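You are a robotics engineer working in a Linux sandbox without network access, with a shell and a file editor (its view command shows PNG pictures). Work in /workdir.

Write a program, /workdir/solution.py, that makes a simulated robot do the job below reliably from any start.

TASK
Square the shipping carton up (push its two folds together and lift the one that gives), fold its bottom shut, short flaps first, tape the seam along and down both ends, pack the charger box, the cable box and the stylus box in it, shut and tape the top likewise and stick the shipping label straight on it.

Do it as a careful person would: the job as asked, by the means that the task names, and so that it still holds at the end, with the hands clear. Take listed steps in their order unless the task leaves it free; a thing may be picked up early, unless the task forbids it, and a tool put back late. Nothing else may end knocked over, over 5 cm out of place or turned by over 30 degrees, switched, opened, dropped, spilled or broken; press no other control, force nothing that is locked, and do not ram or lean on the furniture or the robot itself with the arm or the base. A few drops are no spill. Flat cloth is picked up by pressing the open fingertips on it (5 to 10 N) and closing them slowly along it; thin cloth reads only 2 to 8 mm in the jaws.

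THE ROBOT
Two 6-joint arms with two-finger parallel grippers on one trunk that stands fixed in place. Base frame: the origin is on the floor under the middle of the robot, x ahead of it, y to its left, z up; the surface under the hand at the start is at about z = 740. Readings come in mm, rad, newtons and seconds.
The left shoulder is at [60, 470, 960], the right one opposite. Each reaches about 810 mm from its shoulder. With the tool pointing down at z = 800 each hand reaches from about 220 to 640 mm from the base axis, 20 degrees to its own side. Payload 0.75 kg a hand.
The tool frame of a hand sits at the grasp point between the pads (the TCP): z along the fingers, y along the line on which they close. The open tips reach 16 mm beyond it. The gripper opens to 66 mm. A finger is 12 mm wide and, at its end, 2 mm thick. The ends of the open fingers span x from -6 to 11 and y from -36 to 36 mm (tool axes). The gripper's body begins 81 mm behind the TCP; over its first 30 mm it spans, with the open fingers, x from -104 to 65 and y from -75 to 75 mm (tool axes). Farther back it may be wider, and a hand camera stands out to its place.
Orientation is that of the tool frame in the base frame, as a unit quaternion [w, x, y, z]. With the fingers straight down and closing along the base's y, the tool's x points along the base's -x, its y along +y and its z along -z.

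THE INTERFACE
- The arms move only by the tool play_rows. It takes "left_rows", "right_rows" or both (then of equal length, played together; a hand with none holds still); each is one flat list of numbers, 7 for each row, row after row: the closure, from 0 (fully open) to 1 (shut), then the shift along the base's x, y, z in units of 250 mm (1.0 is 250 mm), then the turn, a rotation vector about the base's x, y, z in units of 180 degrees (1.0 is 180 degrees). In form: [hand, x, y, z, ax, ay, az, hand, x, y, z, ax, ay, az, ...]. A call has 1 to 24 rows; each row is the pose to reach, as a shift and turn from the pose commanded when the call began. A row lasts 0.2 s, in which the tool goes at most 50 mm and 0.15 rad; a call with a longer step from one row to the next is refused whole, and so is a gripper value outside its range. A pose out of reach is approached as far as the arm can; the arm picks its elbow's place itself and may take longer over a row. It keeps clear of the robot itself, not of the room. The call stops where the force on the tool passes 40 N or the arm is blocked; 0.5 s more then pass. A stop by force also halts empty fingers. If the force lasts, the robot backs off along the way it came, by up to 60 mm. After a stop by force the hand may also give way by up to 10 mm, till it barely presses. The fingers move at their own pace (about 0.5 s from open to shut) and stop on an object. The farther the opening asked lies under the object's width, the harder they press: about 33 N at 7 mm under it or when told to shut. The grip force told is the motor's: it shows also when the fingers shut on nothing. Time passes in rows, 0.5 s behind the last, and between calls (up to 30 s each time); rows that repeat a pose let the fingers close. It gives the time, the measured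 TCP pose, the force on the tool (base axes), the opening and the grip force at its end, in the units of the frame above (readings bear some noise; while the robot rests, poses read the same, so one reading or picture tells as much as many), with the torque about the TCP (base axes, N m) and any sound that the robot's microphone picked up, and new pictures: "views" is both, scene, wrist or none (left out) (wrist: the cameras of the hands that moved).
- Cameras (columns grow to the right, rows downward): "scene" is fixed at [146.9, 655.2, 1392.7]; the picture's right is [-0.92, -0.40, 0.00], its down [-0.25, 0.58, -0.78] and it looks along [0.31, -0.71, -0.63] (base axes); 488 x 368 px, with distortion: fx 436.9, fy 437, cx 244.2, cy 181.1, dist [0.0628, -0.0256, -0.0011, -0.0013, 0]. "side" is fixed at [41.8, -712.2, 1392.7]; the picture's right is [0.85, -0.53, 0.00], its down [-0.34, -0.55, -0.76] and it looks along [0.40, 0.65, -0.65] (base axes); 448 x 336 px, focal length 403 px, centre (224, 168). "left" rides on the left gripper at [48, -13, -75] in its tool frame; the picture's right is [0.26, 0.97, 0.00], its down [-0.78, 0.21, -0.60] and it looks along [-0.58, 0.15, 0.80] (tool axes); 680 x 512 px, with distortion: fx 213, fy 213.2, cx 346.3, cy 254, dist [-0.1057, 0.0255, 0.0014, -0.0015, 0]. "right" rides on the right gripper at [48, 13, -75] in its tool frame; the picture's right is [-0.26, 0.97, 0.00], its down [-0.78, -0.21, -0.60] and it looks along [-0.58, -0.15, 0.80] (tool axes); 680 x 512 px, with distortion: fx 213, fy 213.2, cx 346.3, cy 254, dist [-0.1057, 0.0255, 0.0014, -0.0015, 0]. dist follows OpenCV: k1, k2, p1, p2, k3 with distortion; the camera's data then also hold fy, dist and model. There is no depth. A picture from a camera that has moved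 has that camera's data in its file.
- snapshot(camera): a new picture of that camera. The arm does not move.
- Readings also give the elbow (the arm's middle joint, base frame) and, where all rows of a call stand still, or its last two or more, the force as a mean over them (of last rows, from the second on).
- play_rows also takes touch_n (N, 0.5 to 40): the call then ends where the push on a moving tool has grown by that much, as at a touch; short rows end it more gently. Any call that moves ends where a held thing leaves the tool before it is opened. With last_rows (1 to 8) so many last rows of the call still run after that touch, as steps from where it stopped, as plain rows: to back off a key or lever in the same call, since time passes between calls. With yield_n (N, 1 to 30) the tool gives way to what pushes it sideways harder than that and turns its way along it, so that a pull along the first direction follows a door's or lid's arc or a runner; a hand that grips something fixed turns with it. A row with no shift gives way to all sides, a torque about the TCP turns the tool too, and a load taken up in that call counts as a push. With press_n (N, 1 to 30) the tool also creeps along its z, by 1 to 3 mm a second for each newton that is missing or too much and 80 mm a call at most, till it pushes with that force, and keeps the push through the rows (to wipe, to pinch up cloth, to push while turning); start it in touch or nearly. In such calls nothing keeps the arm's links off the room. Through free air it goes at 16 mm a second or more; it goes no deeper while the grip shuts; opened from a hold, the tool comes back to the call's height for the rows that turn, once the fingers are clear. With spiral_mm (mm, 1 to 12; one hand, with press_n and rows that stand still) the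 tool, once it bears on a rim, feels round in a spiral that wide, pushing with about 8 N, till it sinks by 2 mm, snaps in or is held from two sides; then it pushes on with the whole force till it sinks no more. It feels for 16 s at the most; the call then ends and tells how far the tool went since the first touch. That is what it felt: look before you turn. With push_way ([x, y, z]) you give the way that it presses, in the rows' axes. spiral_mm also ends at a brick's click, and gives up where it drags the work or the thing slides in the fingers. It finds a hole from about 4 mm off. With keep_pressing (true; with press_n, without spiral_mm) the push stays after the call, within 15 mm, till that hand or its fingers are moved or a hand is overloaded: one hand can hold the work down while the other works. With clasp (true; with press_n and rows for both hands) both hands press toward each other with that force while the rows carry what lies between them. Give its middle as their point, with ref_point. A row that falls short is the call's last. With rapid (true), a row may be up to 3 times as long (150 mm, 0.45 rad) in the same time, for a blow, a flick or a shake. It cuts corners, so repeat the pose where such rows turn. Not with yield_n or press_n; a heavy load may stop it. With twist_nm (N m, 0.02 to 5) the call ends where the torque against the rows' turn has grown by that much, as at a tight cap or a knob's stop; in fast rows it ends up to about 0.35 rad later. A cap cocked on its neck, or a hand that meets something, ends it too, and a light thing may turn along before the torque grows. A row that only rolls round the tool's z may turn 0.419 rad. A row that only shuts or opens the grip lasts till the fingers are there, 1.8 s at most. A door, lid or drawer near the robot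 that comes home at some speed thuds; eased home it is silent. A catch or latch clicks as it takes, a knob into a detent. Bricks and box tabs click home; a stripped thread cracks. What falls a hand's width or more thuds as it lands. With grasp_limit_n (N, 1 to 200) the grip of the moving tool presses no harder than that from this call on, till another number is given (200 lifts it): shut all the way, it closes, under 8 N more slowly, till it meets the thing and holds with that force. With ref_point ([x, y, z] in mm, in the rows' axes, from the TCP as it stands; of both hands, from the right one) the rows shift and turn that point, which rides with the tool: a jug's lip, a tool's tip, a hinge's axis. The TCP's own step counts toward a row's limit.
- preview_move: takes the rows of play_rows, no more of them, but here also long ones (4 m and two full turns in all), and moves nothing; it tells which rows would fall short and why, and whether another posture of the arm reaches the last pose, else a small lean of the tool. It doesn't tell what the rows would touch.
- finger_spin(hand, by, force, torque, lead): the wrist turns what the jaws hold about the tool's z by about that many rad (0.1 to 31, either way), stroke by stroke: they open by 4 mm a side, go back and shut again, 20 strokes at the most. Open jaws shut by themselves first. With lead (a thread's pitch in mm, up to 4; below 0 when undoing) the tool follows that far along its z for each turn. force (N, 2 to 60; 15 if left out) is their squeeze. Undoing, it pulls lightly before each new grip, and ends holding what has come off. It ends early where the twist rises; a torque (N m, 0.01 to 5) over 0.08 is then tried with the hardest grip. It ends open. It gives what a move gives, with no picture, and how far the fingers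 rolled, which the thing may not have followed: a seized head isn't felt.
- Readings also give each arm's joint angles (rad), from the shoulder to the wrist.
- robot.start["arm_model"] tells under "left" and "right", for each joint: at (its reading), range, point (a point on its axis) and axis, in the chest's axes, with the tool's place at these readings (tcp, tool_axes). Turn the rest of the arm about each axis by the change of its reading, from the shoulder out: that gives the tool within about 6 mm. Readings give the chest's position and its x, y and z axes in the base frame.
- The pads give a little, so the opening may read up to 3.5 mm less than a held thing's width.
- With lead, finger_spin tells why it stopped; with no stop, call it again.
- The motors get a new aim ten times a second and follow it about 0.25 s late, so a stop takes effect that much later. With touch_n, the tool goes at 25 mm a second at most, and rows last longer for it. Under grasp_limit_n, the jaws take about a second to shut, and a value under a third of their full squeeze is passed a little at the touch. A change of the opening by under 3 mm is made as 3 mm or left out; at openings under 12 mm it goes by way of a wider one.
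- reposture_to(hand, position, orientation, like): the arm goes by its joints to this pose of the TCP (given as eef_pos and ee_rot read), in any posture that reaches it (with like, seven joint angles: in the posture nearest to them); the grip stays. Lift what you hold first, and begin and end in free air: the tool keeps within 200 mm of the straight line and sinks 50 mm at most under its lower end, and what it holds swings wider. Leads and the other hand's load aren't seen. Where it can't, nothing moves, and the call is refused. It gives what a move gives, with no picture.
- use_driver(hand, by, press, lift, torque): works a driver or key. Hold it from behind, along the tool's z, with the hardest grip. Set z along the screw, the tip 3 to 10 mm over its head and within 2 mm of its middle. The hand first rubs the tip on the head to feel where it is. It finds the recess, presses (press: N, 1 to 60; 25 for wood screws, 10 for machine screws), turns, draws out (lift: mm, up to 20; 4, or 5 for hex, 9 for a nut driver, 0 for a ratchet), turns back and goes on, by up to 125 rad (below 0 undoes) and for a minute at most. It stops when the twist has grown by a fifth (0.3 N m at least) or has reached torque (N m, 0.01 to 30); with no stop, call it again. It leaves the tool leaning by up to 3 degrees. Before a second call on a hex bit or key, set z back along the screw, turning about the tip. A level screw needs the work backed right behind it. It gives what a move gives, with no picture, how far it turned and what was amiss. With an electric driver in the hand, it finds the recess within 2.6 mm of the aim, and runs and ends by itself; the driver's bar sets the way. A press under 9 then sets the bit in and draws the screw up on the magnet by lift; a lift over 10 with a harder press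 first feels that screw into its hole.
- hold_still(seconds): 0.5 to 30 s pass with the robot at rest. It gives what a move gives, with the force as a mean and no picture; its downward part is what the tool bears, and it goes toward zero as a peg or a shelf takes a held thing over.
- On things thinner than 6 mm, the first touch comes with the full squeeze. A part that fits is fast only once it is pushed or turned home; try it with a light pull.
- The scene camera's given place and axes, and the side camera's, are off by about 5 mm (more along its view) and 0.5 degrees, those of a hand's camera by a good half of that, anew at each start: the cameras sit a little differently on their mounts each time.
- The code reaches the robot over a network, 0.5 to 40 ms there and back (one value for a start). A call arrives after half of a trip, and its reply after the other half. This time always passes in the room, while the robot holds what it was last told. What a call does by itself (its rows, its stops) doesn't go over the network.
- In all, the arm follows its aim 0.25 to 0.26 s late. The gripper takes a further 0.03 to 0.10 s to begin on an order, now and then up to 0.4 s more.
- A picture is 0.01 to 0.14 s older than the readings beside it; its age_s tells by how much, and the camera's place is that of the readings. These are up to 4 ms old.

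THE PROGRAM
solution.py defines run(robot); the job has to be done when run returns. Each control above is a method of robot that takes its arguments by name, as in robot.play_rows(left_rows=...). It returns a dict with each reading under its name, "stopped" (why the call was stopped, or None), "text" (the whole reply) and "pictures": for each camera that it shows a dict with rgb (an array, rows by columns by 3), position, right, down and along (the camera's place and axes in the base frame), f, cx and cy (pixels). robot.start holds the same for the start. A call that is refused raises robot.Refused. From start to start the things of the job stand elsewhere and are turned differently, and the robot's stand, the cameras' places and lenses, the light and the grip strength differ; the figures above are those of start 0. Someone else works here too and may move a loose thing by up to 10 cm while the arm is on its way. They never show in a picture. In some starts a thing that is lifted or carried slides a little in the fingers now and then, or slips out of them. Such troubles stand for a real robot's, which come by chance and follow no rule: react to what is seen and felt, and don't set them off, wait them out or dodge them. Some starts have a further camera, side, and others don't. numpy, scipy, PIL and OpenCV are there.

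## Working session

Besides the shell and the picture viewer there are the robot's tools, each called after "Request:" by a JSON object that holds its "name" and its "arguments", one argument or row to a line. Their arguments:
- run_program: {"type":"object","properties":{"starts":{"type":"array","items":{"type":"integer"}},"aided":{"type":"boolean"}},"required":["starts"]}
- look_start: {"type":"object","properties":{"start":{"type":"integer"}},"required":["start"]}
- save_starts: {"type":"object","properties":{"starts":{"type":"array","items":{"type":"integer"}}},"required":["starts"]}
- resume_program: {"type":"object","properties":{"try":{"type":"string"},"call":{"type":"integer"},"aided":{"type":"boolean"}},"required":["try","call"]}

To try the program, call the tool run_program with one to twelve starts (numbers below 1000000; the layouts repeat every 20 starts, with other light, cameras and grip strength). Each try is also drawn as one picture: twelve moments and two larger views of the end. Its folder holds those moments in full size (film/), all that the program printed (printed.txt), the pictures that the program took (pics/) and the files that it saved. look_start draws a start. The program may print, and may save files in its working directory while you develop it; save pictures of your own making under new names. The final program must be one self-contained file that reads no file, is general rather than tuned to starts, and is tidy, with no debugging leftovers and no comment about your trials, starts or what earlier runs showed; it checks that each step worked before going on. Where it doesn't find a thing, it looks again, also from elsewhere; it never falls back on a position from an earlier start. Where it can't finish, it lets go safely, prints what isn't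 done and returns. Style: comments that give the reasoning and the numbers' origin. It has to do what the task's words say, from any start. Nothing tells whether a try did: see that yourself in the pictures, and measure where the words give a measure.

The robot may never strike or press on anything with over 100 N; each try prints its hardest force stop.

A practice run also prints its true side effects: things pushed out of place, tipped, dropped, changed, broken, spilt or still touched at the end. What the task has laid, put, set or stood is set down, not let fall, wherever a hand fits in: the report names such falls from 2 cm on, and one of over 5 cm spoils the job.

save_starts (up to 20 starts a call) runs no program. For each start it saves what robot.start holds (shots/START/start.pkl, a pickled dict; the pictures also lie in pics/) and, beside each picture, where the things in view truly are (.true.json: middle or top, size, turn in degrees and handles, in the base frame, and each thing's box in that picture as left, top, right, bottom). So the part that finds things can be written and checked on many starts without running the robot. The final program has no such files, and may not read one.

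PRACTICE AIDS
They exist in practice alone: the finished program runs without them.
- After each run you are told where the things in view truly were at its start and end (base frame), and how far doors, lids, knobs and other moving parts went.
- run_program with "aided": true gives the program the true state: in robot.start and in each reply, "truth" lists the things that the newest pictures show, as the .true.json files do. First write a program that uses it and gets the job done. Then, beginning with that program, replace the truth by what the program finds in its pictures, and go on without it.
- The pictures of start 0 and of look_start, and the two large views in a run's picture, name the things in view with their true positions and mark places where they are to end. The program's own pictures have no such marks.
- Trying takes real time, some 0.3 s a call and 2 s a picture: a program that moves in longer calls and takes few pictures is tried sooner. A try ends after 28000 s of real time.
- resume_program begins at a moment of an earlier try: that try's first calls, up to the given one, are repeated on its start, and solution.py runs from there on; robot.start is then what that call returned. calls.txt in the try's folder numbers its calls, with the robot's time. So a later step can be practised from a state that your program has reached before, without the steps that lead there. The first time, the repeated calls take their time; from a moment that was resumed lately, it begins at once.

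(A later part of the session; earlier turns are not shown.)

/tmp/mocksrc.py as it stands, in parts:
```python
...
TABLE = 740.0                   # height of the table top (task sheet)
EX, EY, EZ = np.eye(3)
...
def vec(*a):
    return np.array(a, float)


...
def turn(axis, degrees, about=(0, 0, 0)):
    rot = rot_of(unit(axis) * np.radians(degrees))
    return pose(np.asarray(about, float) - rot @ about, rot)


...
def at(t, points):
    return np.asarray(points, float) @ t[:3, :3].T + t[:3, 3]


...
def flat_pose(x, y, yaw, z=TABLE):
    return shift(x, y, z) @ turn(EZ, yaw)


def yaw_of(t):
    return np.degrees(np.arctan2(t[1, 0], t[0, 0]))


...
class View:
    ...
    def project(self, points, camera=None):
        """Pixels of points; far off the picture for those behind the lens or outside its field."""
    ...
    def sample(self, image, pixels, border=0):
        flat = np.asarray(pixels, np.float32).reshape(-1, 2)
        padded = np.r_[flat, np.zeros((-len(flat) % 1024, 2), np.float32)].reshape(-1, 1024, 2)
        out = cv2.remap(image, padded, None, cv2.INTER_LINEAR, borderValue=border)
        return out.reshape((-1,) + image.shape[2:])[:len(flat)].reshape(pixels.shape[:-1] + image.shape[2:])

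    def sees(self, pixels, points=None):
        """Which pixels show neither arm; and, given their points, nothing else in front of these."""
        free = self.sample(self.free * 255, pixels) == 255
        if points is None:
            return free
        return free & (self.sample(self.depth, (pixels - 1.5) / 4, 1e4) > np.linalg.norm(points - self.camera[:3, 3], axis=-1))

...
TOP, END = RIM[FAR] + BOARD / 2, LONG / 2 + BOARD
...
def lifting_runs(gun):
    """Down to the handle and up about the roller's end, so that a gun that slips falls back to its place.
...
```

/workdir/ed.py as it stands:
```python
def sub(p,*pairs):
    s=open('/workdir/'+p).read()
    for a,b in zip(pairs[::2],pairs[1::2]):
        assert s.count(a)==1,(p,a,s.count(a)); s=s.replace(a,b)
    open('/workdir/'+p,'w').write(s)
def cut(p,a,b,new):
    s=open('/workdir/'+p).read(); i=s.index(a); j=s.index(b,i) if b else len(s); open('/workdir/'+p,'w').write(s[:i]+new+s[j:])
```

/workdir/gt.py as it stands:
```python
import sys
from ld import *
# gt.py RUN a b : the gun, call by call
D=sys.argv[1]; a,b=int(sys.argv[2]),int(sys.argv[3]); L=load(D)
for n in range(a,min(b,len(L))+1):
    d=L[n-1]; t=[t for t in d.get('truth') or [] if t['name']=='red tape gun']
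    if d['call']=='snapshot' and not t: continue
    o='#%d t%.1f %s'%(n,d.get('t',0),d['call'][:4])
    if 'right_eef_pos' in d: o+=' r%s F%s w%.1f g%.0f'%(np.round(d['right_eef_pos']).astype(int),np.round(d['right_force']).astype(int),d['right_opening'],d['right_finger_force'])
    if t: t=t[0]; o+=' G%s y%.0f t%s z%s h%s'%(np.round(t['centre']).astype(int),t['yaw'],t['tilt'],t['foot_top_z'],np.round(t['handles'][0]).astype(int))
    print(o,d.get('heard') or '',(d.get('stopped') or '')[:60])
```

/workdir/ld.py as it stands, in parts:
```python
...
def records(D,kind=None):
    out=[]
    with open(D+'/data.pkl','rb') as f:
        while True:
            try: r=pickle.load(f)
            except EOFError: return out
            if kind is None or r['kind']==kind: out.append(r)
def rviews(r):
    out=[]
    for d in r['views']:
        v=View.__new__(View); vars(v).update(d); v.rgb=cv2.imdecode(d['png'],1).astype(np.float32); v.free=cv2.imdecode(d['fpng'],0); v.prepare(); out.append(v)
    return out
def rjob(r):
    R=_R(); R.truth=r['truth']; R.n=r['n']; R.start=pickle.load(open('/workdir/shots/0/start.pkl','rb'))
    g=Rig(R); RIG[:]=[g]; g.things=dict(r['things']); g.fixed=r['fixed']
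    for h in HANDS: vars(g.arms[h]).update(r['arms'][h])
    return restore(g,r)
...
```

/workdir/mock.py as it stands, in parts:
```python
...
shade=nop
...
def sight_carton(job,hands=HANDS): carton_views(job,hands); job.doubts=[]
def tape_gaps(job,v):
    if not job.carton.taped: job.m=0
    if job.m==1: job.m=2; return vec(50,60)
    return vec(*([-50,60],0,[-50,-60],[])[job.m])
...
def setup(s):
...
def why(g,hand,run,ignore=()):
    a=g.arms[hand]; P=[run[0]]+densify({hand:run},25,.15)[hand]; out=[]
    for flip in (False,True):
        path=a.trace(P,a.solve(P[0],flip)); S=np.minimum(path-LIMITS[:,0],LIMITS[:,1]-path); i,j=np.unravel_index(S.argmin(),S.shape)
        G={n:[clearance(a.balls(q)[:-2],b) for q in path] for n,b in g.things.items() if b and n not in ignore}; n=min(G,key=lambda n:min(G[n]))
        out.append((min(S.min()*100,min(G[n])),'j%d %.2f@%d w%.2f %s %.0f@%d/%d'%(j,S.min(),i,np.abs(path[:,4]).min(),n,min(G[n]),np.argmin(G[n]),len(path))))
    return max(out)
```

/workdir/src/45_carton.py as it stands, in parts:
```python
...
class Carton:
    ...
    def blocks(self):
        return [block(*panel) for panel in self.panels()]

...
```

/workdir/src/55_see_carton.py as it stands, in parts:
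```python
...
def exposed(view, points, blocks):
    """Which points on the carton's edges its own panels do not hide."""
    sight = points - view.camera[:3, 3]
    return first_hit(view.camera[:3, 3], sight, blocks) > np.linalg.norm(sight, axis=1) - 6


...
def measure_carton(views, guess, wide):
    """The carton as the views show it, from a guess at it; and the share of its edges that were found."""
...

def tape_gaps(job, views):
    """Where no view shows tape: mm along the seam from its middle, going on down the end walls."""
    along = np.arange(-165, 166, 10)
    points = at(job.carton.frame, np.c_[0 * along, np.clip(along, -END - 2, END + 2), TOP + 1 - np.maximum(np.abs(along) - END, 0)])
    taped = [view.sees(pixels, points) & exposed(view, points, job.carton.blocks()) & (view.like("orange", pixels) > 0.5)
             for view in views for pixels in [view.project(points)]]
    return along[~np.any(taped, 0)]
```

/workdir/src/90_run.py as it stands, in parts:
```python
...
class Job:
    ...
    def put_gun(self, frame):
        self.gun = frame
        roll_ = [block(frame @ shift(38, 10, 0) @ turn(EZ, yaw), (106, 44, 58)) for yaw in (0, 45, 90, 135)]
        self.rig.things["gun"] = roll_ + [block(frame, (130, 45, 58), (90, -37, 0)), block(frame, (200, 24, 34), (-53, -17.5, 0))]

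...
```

```bash
cd /workdir && python3 - <<'E'
from ed import *
cut('src/55_see_carton.py','def tape_gaps',None,'''def tape_gaps(job, views):
    """Where the views show no tape: mm along the seam from its middle, going on down the end walls.
    Tape is less blue than the card on both sides of it, by 0.3 in glare and 0.9 in shade."""
    along = np.arange(-165, 166, 10)
    points = at(job.carton.frame, [[(x, np.clip(y, -END - 2, END + 2), TOP + 1 - max(abs(y) - END, 0)) for y in along]
                                   for x in (-44, -6, 6, 44)])
    contrast, count = 0, 0.01
    for view in views:
        pixels = view.project(points)
        seen = (view.sees(pixels, points) & exposed(view, points.reshape(-1, 3), job.carton.blocks()).reshape(4, -1)).all(0)
        contrast, count = contrast + seen * (vec(1, -1, -1, 1) / 2 @ view.sample(view.tones, pixels)[..., 1]), count + seen
    return along[ndimage.binary_opening(contrast / count < 0.2, (1, 1))]
''')
E
cat > /tmp/t2.py <<'E'
import sys; sys.path.insert(0,'/workdir')
from ld import *
for D in ('25','31','27','33','28'):
    for r in records('runs/091_start'+D,'sight_carton'):
        job=rjob(r)
        if not job.carton.taped or (D=='25' and 1100<r['n']<2250): continue
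        V=rviews(r)[:2+len(r['fixed'])]; shade(job,V,"carton","flaps","worked flaps")
        job.carton,_=measure_carton(V,job.carton,False); g=tape_gaps(job,V)
        print(D,r['n'],'y%.0f'%yaw_of(job.carton.frame),''.join('.' if a in g else '#' for a in range(-165,166,10)))
E
python3 /tmp/t2.py | pr -2 -t -w 120; grep -n "TROUBLE\|approach\|sight_gun" runs/091_start27/out.txt | tail -22 | cut -c1-200; cat mock.py | head -80
```

```text
25 430 y9 #####################.............		    27 458 y10 #######################...........
25 453 y91 .............################.....		    27 479 y94 ...........#######################
25 472 y11 .............#####################		    27 500 y11 ...........#######################
25 499 y11 .............#####################		    27 523 y11 ...........#######################
25 550 y13 ##################################		    27 570 y10 ##################################
25 566 y12 ##################################		    27 584 y11 ##############################..##
25 943 y8 #####################...........##		    27 973 y11 #####################...........##
25 967 y8 .....################...........##		    27 985 y10 #####################...........##
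25 1014 y8 #######################.........##		    27 1007 y95 .............###################..
25 1042 y8 .....##################.........##		    27 1030 y11 ##...........#####################
25 1093 y8 #######################.........##		    27 1066 y11 ##...........#####################
25 2251 y6 #######################.........##		    27 1078 y11 ##...........#####################
25 2272 y94 ...........###################....		    27 1096 y11 ##...........#####################
25 2297 y7 ##.........#######################		    27 1108 y11 ##...........#####################
25 2329 y7 ...........#######################		    33 343 y5 #######################...........
25 2381 y7 ##################################		    33 362 y94 ...........##################.....
25 2432 y7 ##########.............###########		    33 384 y13 ...........#######################
25 2450 y7 ##########.............###########		    33 414 y14 ...........#######################
25 2467 y7 ##########.............###########		    33 457 y15 ##################################
25 2484 y7 ##########.............###########		    33 464 y15 ########################...#######
31 410 y4 ......#############...............		    33 841 y8 #######################.........##
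31 442 y5 .....##############...............		    33 866 y94 ...........#######################
31 492 y5 #####################.............		    33 887 y7 ##.........#######################
31 519 y96 .............###############......		    33 914 y7 ...........#######################
31 547 y15 .............#####################		    33 964 y7 ##################################
31 581 y16 ............######################		    33 989 y7 ##################################
31 610 y16 .............#####################		    33 1015 y7 ##################################
31 622 y16 .............#####################		    33 1041 y7 ##################################
31 652 y17 ............######################		    28 326 y10 #####################.............
31 679 y16 .............#####################		    28 340 y92 .............#####################
31 691 y16 .............#####################		    28 356 y10 .............#####################
31 721 y17 ............######################		    28 379 y10 .............#####################
31 765 y16 .............#####################		    28 424 y10 ##################################
31 777 y16 .............#####################		    28 431 y11 ##################################
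31 801 y15 ............######################
262:   approach right 4 of 6 gap 8 [0.7 0.5 1.2 0.  1.4 0.7]
324:   approach left 1 of 4 gap 55 [1.  0.5 1.4 0.8 0.5 0.7]
325:   approach right 0 of 4 gap 92 [ 0.1  0.1  1.9  0.6  1.3 -0.2]
329:   approach right 1 of 4 gap 61 [0.4 0.1 1.8 0.  1.2 0.3]
335:   approach right 2 of 4 gap 61 [0.8 0.3 1.5 0.2 1.2 0.7]
340:   approach left 4 of 16 gap 44 [ 1.4  0.8  0.9 -0.5  0.9  0.9]
341:   approach right 1 of 36 gap 83 [ 0.3  0.7  1.   0.8  1.4 -0.1]
357:   approach right 0 of 2 gap 111 [-0.6  0.2  2.   0.   1.  -0.4]
359:#907 sight_gun err -2 2 -0.2
361:#910 sight_gun err -4 2 0.3
366:   approach left 2 of 4 gap 55 [ 1.   0.7  1.1  0.5  0.6 -0.6]
398:#957 TROUBLE Failed('a move was stopped (stopped in row 11 (right hand): the held thing left the tool; the commanded pose is now the measured one)') work_at:2448 tape:2195 lay_strip:2142 return_gu
407:   approach left 0 of 4 gap 28 [ 1.3  0.8  1.1 -0.4  0.8  0.9]
408:   approach right 1 of 4 gap 80 [ 0.3  0.5  1.4  0.1  1.3 -0.5]
414:   approach left 0 of 4 gap 20 [ 1.4  0.9  0.9 -0.4  0.9  0.9]
415:   approach right 1 of 4 gap 83 [ 0.4  0.6  1.3  0.1  1.3 -0.4]
423:   approach right 0 of 2 gap -inf None
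425:#1051 TROUBLE Failed('the right hand has no room') work_at:2448 tape:2195 lay_strip:2132 take_gun:2000 approach:458
434:   approach right 0 of 2 gap -inf None
436:#1080 TROUBLE Failed('the right hand has no room') work_at:2448 tape:2195 lay_strip:2132 take_gun:2000 approach:458
445:   approach right 0 of 2 gap -inf None
447:#1110 TROUBLE Failed('the right hand has no room') work_at:2448 tape:2195 lay_strip:2132 take_gun:2000 approach:458
"offline kinematic dry run: python3 mock.py [layouts]"
import glob,pickle,json,sys,time,io,contextlib,traceback
src=''.join(open(f).read() for f in sorted(glob.glob('/workdir/src/*.py')))
src=src.replace('if before > 360:','if True:').replace('if 4 < before - apart() < 10:','if True:').replace('arm.width < 12','False')
open('/tmp/mocksrc.py','w').write(src); exec(compile(src,'/tmp/mocksrc.py','exec'))
np.set_printoptions(precision=1,suppress=True,linewidth=200)
def things(s): return pickle.load(open('/workdir/layouts.pkl','rb'))[s]
class Bot:
    n=0
    def hold_still(s,**k): pass
def send(self,commands,rest=0,**o):
    self.robot.n+=1
    for h in commands:
        a=self.arms[h]; a.joints=a.q; a.reading=forward(h,a.q); a.width=a.opening
        r=self.room(h,a.q,('carton','flaps','worked flaps','table','gun','label','feeder',*BOXES))
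        if r<WORST[0]: B=a.balls(a.q)[:-2]; WORST[:]=r,h,['%s:%d'%(f.name,f.lineno) for f in traceback.extract_stack() if f.name[0]!='<'][:-4][-3:]+[n for n,b in self.things.items() if b and abs(clearance(B,b)-r)<.01]
    self.reply={'stopped':None,'heard':'rip snap'}; return True
def reposture(self,h,q):
    a=self.arms[h]; a.joints=a.q=q; a.reading=forward(h,q); return True
Rig.send=send; Rig.reposture=reposture; Rig.settle=lambda *a,**k:None
WORST=[99]
nop=lambda *a,**k:None
st=cs=watch_gun=watch_label=look_round=look=record=sight_gun=sight_held_label=nop
def tp(T,n): t=T[n]; return flat_pose(t['centre'][0],t['centre'][1],t['yaw'],t['centre'][2])
def sight_box(*a): return True
def find_box(job,box): job.put_inside(box)
shade=nop
def sight_flat(job): park(job.rig,'left'); gaze(job.rig,'right',job.flat[:3,3],(0,20),(80,),330,(0,180))
def sight_carton(job,hands=HANDS): carton_views(job,hands); job.doubts=[]
def tape_gaps(job,v):
    if not job.carton.taped: job.m=0
    if job.m==1: job.m=2; return vec(50,60)
    return vec(*([-50,60],0,[-50,-60],[])[job.m])
_ls=lay_strip
def lay_strip(job): _ls(job); job.m+=1
def sight_hold(job):
    l=LEAN-8*job.carton.turned+DL; set_hold(job,inv(raised(np.eye(4),90,l))@turn(EY,90,(150,0,-29)))
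def sight_label(job,move=True):
    if move: gaze(job.rig,'left',job.label[:3,3],(-20,-50),(65,),170,(0,180,90,-90))
DL=0
EDGES=[(249,444),(189,348),(198,396),(288,390),(198,396),(243,387),(291,300),(198,300),(186,393),(177,342),(249,348),(174,396),(243,339),(200,350),(192,495),(177,345),(294,300),(294,291),(291,396),(189,393)]
def setup(s):
    T=things(s); R=Bot(); R.start=pickle.load(open(f'/workdir/shots/{s}/start.pkl','rb')); g=Rig(R); job=Job(g)
    F=tp(T,'shipping carton')@turn(EZ,90)@shift(0,-74,0); F[2,3]=TABLE; job.lay_flat(F)
    for b in job.boxes.values(): job.put(b,tp(T,b.name))
    job.put_gun(tp(T,'red tape gun')@shift(0,2,0)); job.gun_place=job.gun; job.put_label(tp(T,'shipping label')@turn(EZ,90))
    F=tp(T,'leaflet'); F[2,3]=TABLE; job.put_leaflet(F)
    job.front,job.left_edge=EDGES[s]
    for h in HANDS: park(g,h)
    return job
if __name__=='__main__':
  for s in map(int,sys.argv[1:]) if sys.argv[1:] else range(20):
    out=io.StringIO(); t=time.time(); msg='ok'; name='setup'; W=[]
    with contextlib.redirect_stdout(out):
        try:
            job=setup(s)
            for name,f in STEPS[1:]:
                WORST[:]=[99]; print('==',name); f(job)
                if WORST[0]<8: W.append('%s %.0f %s %s'%(name,*WORST))
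        except Exception as e: msg='%s: %r in %s'%(name,e,[f.name for f in traceback.extract_tb(e.__traceback__)][1:]); traceback.print_exc(file=sys.stdout)
    open('/tmp/mock%d.txt'%s,'w').write(out.getvalue())
    print(s,'%.0fs'%(time.time()-t),msg,W,flush=True)
def why(g,hand,run,ignore=()):
    a=g.arms[hand]; P=[run[0]]+densify({hand:run},25,.15)[hand]; out=[]
    for flip in (False,True):
        path=a.trace(P,a.solve(P[0],flip)); S=np.minimum(path-LIMITS[:,0],LIMITS[:,1]-path); i,j=np.unravel_index(S.argmin(),S.shape)
        G={n:[clearance(a.balls(q)[:-2],b) for q in path] for n,b in g.things.items() if b and n not in ignore}; n=min(G,key=lambda n:min(G[n]))
        out.append((min(S.min()*100,min(G[n])),'j%d %.2f@%d w%.2f %s %.0f@%d/%d'%(j,S.min(),i,np.abs(path[:,4]).min(),n,min(G[n]),np.argmin(G[n]),len(path))))
    return max(out)
```

```bash
cd /workdir && cat src/10_geom.py | sed -n 1,170p | grep -v "^$" | head -150
```

```text
import contextlib
import functools
import itertools
import numpy as np
import cv2
from scipy import ndimage, optimize
from scipy.spatial.transform import Rotation
HANDS = ("left", "right")
TABLE = 740.0                   # height of the table top (task sheet)
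EX, EY, EZ = np.eye(3)
class Failed(Exception):
    """A step did not work and cannot be put right."""
# ------------------------------------------------------------------ geometry
# Poses are 4 x 4 matrices in mm; angles in the task's steps are in degrees.
def vec(*a):
    return np.array(a, float)
def unit(v):
    return np.asarray(v, float) / np.linalg.norm(v)
def pose(p=(0, 0, 0), rot=None):
    t = np.eye(4)
    t[:3, 3] = p
    if rot is not None:
        t[:3, :3] = rot
    return t
def shift(x, y, z):
    return pose((x, y, z))
def rot_of(v):
    return cv2.Rodrigues(np.asarray(v, float))[0]
def rotvec(rot):
    return Rotation.from_matrix(rot[:3, :3]).as_rotvec()
def turn(axis, degrees, about=(0, 0, 0)):
    rot = rot_of(unit(axis) * np.radians(degrees))
    return pose(np.asarray(about, float) - rot @ about, rot)
def inv(t):
    return pose(-t[:3, :3].T @ t[:3, 3], t[:3, :3].T)
def at(t, points):
    return np.asarray(points, float) @ t[:3, :3].T + t[:3, 3]
def moved(t, d):
    return pose(t[:3, 3] + d, t[:3, :3])
def aim(p, z, y):
    """Tool pose at p with the fingers along z, closing as nearly along y as can be."""
    z = unit(z)
    y = unit(y - z * np.dot(y, z))
    return pose(p, np.column_stack([np.cross(y, z), y, z]))
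def flat_pose(x, y, yaw, z=TABLE):
    return shift(x, y, z) @ turn(EZ, yaw)
def yaw_of(t):
    return np.degrees(np.arctan2(t[1, 0], t[0, 0]))
def wrap(degrees, period=360.0):
    return (degrees + period / 2) % period - period / 2
def gap(a, b):
    """Distance in mm and angle in rad between two poses."""
    cos = (np.sum(a[:3, :3] * b[:3, :3]) - 1) / 2
    return np.linalg.norm(a[:3, 3] - b[:3, 3]), np.arccos(np.clip(cos, -1, 1))
def blend(a, b, s):
    step = rot_of(s * rotvec(b[:3, :3] @ a[:3, :3].T))
    return pose(a[:3, 3] + s * (b[:3, 3] - a[:3, 3]), step @ a[:3, :3])
def nudged(t, d):
    """The pose shifted by d[:3] and turned about its own origin by the rotation vector d[3:]."""
    return pose(t[:3, 3] + d[:3], rot_of(d[3:6]) @ t[:3, :3])
def offset(a, b):
    """The six numbers that nudge a into b."""
    return np.r_[b[:3, 3] - a[:3, 3], rotvec(b[:3, :3] @ a[:3, :3].T)]
# ---------------------------------------------------------------- kinematics
# Link lengths and joint ranges as robot.start["arm_model"] gives them; its third joint is fixed.
SIDE = {"left": -1, "right": 1}
UPPER_OUT, UPPER, FOREARM, HAND = 60.0, 300.0, 300.0, 199.7
# Two ranges are cut short: the elbow stays out of the room behind the robot, and bent, since near the
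# stretched arm the joints' friction reads as 40 N on the tool.
LIMITS = np.array([[-3.054, 3.054], [-0.9, 1.221], [0.6, 3.106],
                   [-3.054, 3.054], [-1.832, 2.199], [-3.054, 3.054]])
TOOL_AXES = np.array([[0, 0, 1.0], [0, 1, 0], [-1, 0, 0]])
def tipped(p, heading, dip, roll=0, tip=(4, 0, 16)):
    """Tool pose that has its point tip at p; at roll 0 the jaws are level and the camera is underneath."""
    return pose(p) @ turn(EZ, heading) @ turn(EY, dip) @ pose(rot=TOOL_AXES) @ turn(EZ, roll) @ pose(-vec(*tip))
def shoulder(hand):
    return vec(60, -470 * SIDE[hand], 960)
def spin(axis, a):
    c, s = np.cos(a), np.sin(a)
    return np.array([[[1, 0, 0], [0, c, -s], [0, s, c]], [[c, 0, s], [0, 1, 0], [-s, 0, c]],
                     [[c, -s, 0], [s, c, 0], [0, 0, 1]]][axis])
def chain(hand, q):
    """Tool pose, the six joint axes and a point on each."""
    s, top = SIDE[hand], shoulder(hand)
    waist = spin(2, s * q[0])
    elbow = top + waist @ spin(1, q[1]) @ (UPPER_OUT, 0, UPPER)
    fore = waist @ spin(1, q[1] + q[2] - np.pi / 2)
    wrist = elbow + FOREARM * fore[:, 0]
    rolled = fore @ spin(0, s * q[3])
    last = rolled @ spin(1, q[4]) @ spin(0, s * q[5])
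    axes = np.array([s * EZ, waist[:, 1], waist[:, 1], s * fore[:, 0], rolled[:, 1], s * last[:, 0]])
    points = np.array([top, top, elbow, wrist, wrist, wrist])
    return pose(wrist + HAND * last[:, 0], last @ TOOL_AXES), axes, points
def forward(hand, q):
    return chain(hand, q)[0]
def jacobian(hand, q):
    tool, axes, points = chain(hand, q)
    return np.vstack([np.cross(axes, tool[:3, 3] - points).T, axes.T])
def inverse(hand, tool, flip=False):
    """Joint angles with the elbow up; beyond reach the elbow's angle comes out under its limit."""
    s = SIDE[hand]
    w = tool[:3, 3] - HAND * tool[:3, 2] - shoulder(hand)
    heading, out = np.arctan2(w[1], w[0]), np.hypot(w[0], w[1])
    upper, crook = np.hypot(UPPER_OUT, UPPER), np.arctan2(UPPER_OUT, UPPER)
    cos = (w @ w - upper ** 2 - FOREARM ** 2) / (2 * upper * FOREARM)
    bend = np.arccos(np.clip(cos, -1, 1))
    lift = np.arctan2(out, w[2]) - crook - np.arctan2(FOREARM * np.sin(bend), upper + FOREARM * np.cos(bend))
    elbow = bend + crook if cos <= 1 else 1 - cos
    m = (spin(2, heading) @ spin(1, lift + bend + crook - np.pi / 2)).T @ tool[:3, :3] @ TOOL_AXES.T
    f = -1 if flip else 1
    return vec(s * heading, lift, elbow, s * np.arctan2(f * m[1, 0], -f * m[2, 0]),
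               f * np.arccos(np.clip(m[0, 0], -1, 1)), s * np.arctan2(f * m[0, 1], f * m[0, 2]))
```

```bash
cd /workdir && cat > /tmp/g3.py <<'E'
import sys; sys.path.insert(0,'/workdir')
from mock import *
job=setup(7); g=job.rig
print(job.gun_place[:3,3],yaw_of(job.gun_place))
G=flat_pose(575,-458,-83,TABLE+29)@turn(EX,180)
job.put_gun(G)
for run in lifting_runs(G): print(why(g,'right',run,('gun','table')))
for s in range(20):
    job=setup(s); print(s,job.gun_place[:2,3].round(),round(yaw_of(job.gun_place)),end=' | ')
E
python3 /tmp/g3.py; python3 gt.py runs/091_start27 950 975 | cut -c1-170
```

```text
[ 422.3 -656.   769. ] -8.0
(np.float64(-12.728902779834394), 'j2 -0.13@22 w1.10 carton 13@5/23')
(np.float64(-65.88703974666933), 'j2 -0.66@22 w1.10 carton 13@5/23')
0 [ 548. -543.] 20 | 1 [ 405. -681.] 5 | 2 [ 399. -584.] 10 | 3 [ 553. -611.] 27 | 4 [ 399. -584.] 10 | 5 [ 422. -555.] 7 | 6 [ 499. -684.] 10 | 7 [ 422. -656.] -8 | 8 [ 349. -582.] 32 | 9 [ 331. -637.] 11 | 10 [ 540. -609.] -9 | 11 [ 485. -600.] 17 | 12 [ 449. -634.] 10 | 13 [ 449. -584.] 10 | 14 [ 381. -493.] 9 | 15 [ 349. -634.] 10 | 16 [ 518. -673.] -10 | 17 [ 499. -684.] 10 | 18 [ 499. -584.] 10 | 19 [ 490. -615.] -11 | #950 t0.0 snap G[ 430 -480  917] y101 t90 z[824.0, 1010.0] h[ 447 -573  919]  
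#951 t1632.3 play r[ 446 -560  924] F[  9 -16 -11] w22.3 g33 G[ 429 -462  912] y99 t90 z[809.0, 1015.0] h[ 444 -555  921] rip 
#952 t1634.1 play r[ 446 -558  880] F[-5  0  2] w22.4 g33 G[ 428 -461  867] y99 t90 z[762.0, 972.0] h[ 443 -554  878] rip, snap, rip 
#953 t1637.1 play r[ 450 -589  997] F[  1  -2 -11] w22.4 g33 G[ 437 -517  929] y101 t91 z[768.0, 1090.0] h[ 449 -584  994] snap 
#954 t1639.5 play r[ 436 -495 1132] F[  1  -1 -11] w22.4 g33 G[ 428 -450 1045] y100 t90 z[880.0, 1210.0] h[ 435 -493 1130]  
#955 t1641.3 play r[ 436 -495 1133] F[  3  -1 -11] w22.4 g33 G[ 428 -450 1046] y100 t90 z[881.0, 1211.0] h[ 435 -492 1131]  
#956 t1645.9 play r[ 436 -494 1134] F[ 4 -3 -7] w22.4 g33 G[ 429 -450 1048] y99 t90 z[883.0, 1212.0] h[ 435 -492 1132]  
#957 t1649.0 play r[ 430 -569 1061] F[ 1 -4  3] w0.0 g26 G[ 575 -458  767] y-83 t176 z[728.0, 807.0] h[ 581 -364  761] thud stopped in row 11 (right hand): the held thing
#958 t0.0 snap G[ 576 -458  767] y-83 t176 z[727.0, 808.0] h[ 582 -364  761]  
#959 t1650.0 play r[ 429 -569 1060] F[-1  0 -2] w14.0 g0 G[ 576 -458  767] y-83 t176 z[727.0, 807.0] h[ 582 -363  761]  
#960 t1650.7 play r[ 429 -569 1060] F[-2  0 -3] w14.0 g0 G[ 577 -458  767] y-83 t176 z[727.0, 808.0] h[ 582 -363  761]  
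#961 t1654.1 play r[ 312 -378 1111] F[-8 -4 -8] w14.0 g0 G[ 577 -457  767] y-83 t176 z[727.0, 807.0] h[ 583 -363  761]  
#962 t1656.7 play r[ 312 -377 1112] F[-5  0 -3] w14.0 g0 G[ 578 -457  767] y-83 t176 z[727.0, 807.0] h[ 584 -362  761]  
#963 t1660.3 play r[ 380 -470 1066] F[0 0 5] w14.0 g0 G[ 579 -456  767] y-83 t176 z[728.0, 807.0] h[ 586 -362  761]  
#964 t0.0 snap G[ 579 -456  767] y-83 t176 z[728.0, 807.0] h[ 585 -362  761]  
#965 t0.0 snap G[ 581 -457  767] y-83 t175 z[726.0, 809.0] h[ 587 -362  761]  
#966 t0.0 snap G[ 581 -457  767] y-83 t174 z[725.0, 810.0] h[ 587 -362  761]  
#967 t0.0 snap G[ 580 -456  767] y-83 t176 z[727.0, 808.0] h[ 586 -362  761]  
#968 t1663.7 play r[ 380 -470 1066] F[0 0 3] w14.0 g0 G[ 580 -456  767] y-84 t176 z[728.0, 807.0] h[ 587 -361  761]  
#969 t1664.6 play r[ 376 -504 1100] F[-9  6 -5] w14.0 g0 G[ 581 -456  767] y-84 t176 z[727.0, 807.0] h[ 588 -361  761]  
#970 t0.0 snap G[ 580 -456  767] y-84 t176 z[728.0, 807.0] h[ 587 -361  761]  
#971 t0.0 snap G[ 581 -456  767] y-84 t176 z[726.0, 808.0] h[ 588 -361  761]  
#972 t0.0 snap G[ 583 -456  768] y-84 t174 z[725.0, 810.0] h[ 589 -361  761]  
#973 t0.0 snap G[ 582 -456  767] y-84 t176 z[726.0, 808.0] h[ 588 -361  761]  
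#974 t1668.1 play r[ 376 -505 1101] F[-7  6 -4] w14.0 g0 G[ 584 -455  768] y-84 t174 z[725.0, 810.0] h[ 591 -361  761]  
#975 t1669.1 play r[ 381 -469 1068] F[11 -6  2] w14.0 g0 G[ 584 -455  767] y-84 t174 z[725.0, 810.0] h[ 591 -361  761]  
```

```bash
cd /workdir && cat src/60_boxes.py; grep -n "TROUBLE\|refus\|carry" runs/091_start28/out.txt | cut -c1-260
```

```text
# ------------------------------------------------------------------ the boxes

CONTACT = (2, 0, 12)        # the fingers toe in, so they hold at this point of the tool frame
GENTLE, FIRM = 12, 200      # grip limits in N: for the light boxes, and none


def grasp_on(box, tilt, side):
    """The tool in the box's frame: from above across its width, the tips 13 mm down its sides."""
    return shift(0, 0, box.size[2] / 2 - 9) @ turn(EY, tilt) @ aim((0, 0, 0), -EZ, side * EY) @ pose(-vec(*CONTACT))


def holds_at(job, hand, box, frames, height=70, askew=((0, 0),)):
    """For each grasp how well the hand can take the box, or leave it, at one of these frames: {(tilt, side):
    (merit, joint angles above it, the frame, the opening)}. Jaws that close askew turn the box their way."""
    rig, found = job.rig, {}
    for tilt, side, frame, (yaw, lean) in itertools.product((0, 10, -10, 20, -20, 30, -30, 45, -45), (1, -1), frames, askew):
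        frame, opening = frame @ turn(EZ, yaw) @ turn(EX, lean), min(box.size[1] + 16 + abs(yaw), 66)
        tool = frame @ grasp_on(box, tilt, side)
        merit, q, room = rig.rate(hand, [moved(tool, height * EZ), tool], (box.name, "arm"), opening - 9 * (height > 70), 9)
        merit -= 0.05 * abs(tilt) + 0.5 * abs(yaw)
        if room > -3 and merit > found.get((tilt, side), (-np.inf,))[0]:
            found[tilt, side] = merit, q, frame, opening
    return found


def pickups(job, hand, box):
    return holds_at(job, hand, box, [box.frame]) or holds_at(
        job, hand, box, [box.frame], askew=((0, 12), (0, -12), (25, 0), (-25, 0), (25, 8), (-25, 8), (25, -8), (-25, -8)))


def free_spots(job, box, keep_out, near):
    """Places on the table with room for the box and the fingers, those nearest to a point first."""
    blocks = job.rig.blocks((box.name, "table")) + keep_out
    length, width, height = box.size
    balls = np.outer(np.linspace(width - length, length - width, 5) / 2, EX)
    spots = [flat_pose(x, y, yaw, TABLE + height / 2) for x in range(220, 600, 20) for y in range(-160, 440, 20)
             for yaw in (0, 45, 90, 135)]
    for spot in sorted(spots, key=lambda s: np.linalg.norm(s[:2, 3] - near)):
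        centres = at(spot, balls)
        if (min(centres[:, 0].min() - job.front, job.left_edge - centres[:, 1].max()) > width / 2 + 10
                and clearance(np.c_[centres, np.full(5, width / 2 + 18)], blocks) > 0):
            yield spot


def carry(job, hand, box, starts, ends):
    """Take the box and set it down, by the best grasp that both ends allow; False if there is none.
    If the box has moved or gets lost, it is looked for anew."""
    rig, arm = job.rig, job.rig.arms[hand]
    if not starts.keys() & ends.keys():
        return False
    way = max(starts.keys() & ends.keys(), key=lambda k: starts[k][0] + ends[k][0] - 2 * np.abs(starts[k][1] - ends[k][1]).sum())
    (_, above, seen, opening), (_, over, end, _), grasp, planned = starts[way], ends[way], grasp_on(box, *way), box.frame
    print('   carry',hand,box.name,way,round(yaw_of(inv(planned)@seen)),'merits %.0f %.0f'%(starts[way][0],ends[way][0]),end[:2,3].round())
    park(rig, HANDS[hand == "left"])
    rig.grip({hand: 66}, grasp_limit_n=FIRM)
    rig.travel(hand, above)
    # The second look comes at the last moment, with the fingertips just over the box.
    for height in (27, 0):
        if not sight_box(job, hand, box) or np.any(np.array(gap(planned, box.frame)) > (15, 0.2)):
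            return lost(job, hand, box)
        arm.opening = opening
        rig.move({hand: moved(box.frame @ inv(planned) @ seen @ grasp, height * EZ)}, 60, rest=3)
        if height:
            rig.settle(hand)
    rig.grip({hand: 0}, grasp_limit_n=GENTLE)
    del rig.things[box.name]
    arm.load = np.c_[at(inv(grasp) @ inv(box.frame), box.balls()[:, :3]), box.balls()[:, 3]]
    taken = arm.goal
    try:
        rig.move({hand: moved(taken, 70 * EZ)})
        rig.travel(hand, over)
        rig.move({hand: moved(end @ grasp, 25 * EZ)})
        rig.settle(hand)
    except Failed:
        if arm.width > 12:
            rig.travel(hand, above)
            end, over = taken @ inv(grasp), above
    if arm.width < 12:
        job.put(box, box.frame)
        return lost(job, hand, box)
    rig.line({hand: end @ grasp}, 50)
    rig.grip({hand: box.size[1] + 7}, grasp_limit_n=FIRM)
    arm.load = NO_LOAD
    job.put(box, flat_pose(*end[:2, 3], yaw_of(end), end[2, 3]))
    rig.move({hand: arm.true(over)})
    if job.carton and np.all(np.abs(at(inv(job.carton.frame), end[:3, 3])) < (WIDE / 2, LONG / 2, TOP)):
        find_box(job, box)
    return True


def lost(job, hand, box):
    arm = job.rig.arms[hand]
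    arm.load = NO_LOAD
    job.rig.grip({hand: 66}, grasp_limit_n=FIRM)
    job.rig.move({hand: moved(arm.goal, max(TABLE + 85 - arm.goal[2, 3], 0) * EZ)})
    find_box(job, box)
    return True


def put_aside(job, hand, box, keep_out, near, suits):
    """Carry the box to a free spot near a point that suits what comes next; False if that cannot be done."""
    starts = pickups(job, hand, box)
    spots = itertools.islice(free_spots(job, box, keep_out, near), 250 if starts else 0)
    return any(carry(job, hand, box, starts, holds_at(job, hand, box, [spot, spot @ turn(EZ, 180)])) for spot in spots if suits(spot))


def clear_away(job, keep_out):
    """Move the boxes that lie in the zones of the work to the left part of the table; the right hand brings to the
    middle those that the left one does not reach. Later the carton would bar the way to them."""
    for _ in range(12):
        in_way = [box for box in job.boxes.values() if clearance(box.balls(), keep_out) < 0 or not pickups(job, "left", box)]
        in_way.sort(key=lambda box: -box.frame[1, 3])
        if not (any(put_aside(job, "left", box, keep_out, vec(job.front + 120, 260), lambda spot: True) for box in in_way)
                or any(put_aside(job, "right", box, [], vec(job.front + 80, 0), lambda spot: holds_at(job, "left", box, [spot]))
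                       for box in in_way if not pickups(job, "left", box))):
            return


def packed_frames(job, box):
    """Where a box is let go. The stylus and cable boxes lie side by side and the charger box across both, which
    leaves the short flaps room to swing. Off the middle the hand leans, to keep its body between the flaps."""
    floor = job.carton.frame @ shift(0, 0, -RIM[LEFT] + 4 + box.size[2] / 2)
    if box.name == "charger box":
        return [floor @ shift(0, 0, job.boxes["cable box"].size[2]) @ turn(EZ, yaw) for yaw in (0, 180)]
    side = -1 if box.name == "stylus box" else 1
    return [floor @ shift(26 * side, 0, box.size[1] / 2 * np.sin(np.radians(lean)))
            @ turn(EY, -side * lean) @ turn(EZ, yaw) for lean in (8, 13) for yaw in (90, -90)]


def pack(job):
    """Only the right hand reaches into the carton; the left one brings it the boxes that lie too far."""
    for box in job.boxes.values():
        for _ in range(8):
            if box.packed:
                break
            sight_carton(job, ["right"])
            inside = holds_at(job, "right", box, packed_frames(job, box), 200)
            if not (carry(job, "right", box, pickups(job, "right", box), inside) or any(
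                    put_aside(job, hand, box, [], vec(job.front + 80, 0),
                              lambda spot: holds_at(job, "right", box, [spot]).keys() & inside.keys()) for hand in HANDS)):
                raise Failed("no hand can bring the %s" % box.name)
        else:
            raise Failed("the %s is not packed" % box.name)
    sight_carton(job)
14:   carry left charger box (0, 1) 0 merits 14 15 [300. 260.]
228:   carry right stylus box (-20, 1) 0 merits -3 5 [ 355. -208.]
237:   carry left cable box (-20, -1) 0 merits 3 14 [260.   0.]
244:#528 TROUBLE Failed('a move was stopped (out of reach)') work_at:2448 pack:1510 <genexpr>:1511 put_aside:1476 <genexpr>:1476 carry:1434 move:466
250:   carry left cable box (-20, -1) 0 merits 5 14 [260.   0.]
255:#550 TROUBLE Failed('a move was stopped (out of reach)') work_at:2448 pack:1510 <genexpr>:1511 put_aside:1476 <genexpr>:1476 carry:1434 move:466
261:   carry left cable box (-20, -1) 0 merits 4 14 [260.   0.]
268:#575 TROUBLE Failed('a move was stopped (out of reach)') work_at:2448 pack:1510 <genexpr>:1511 put_aside:1476 <genexpr>:1476 carry:1434 move:466
274:   carry left cable box (-20, -1) 0 merits 4 14 [260.   0.]
281:#599 TROUBLE Failed('a move was stopped (out of reach)') work_at:2448 pack:1510 <genexpr>:1511 put_aside:1476 <genexpr>:1476 carry:1434 move:466
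```

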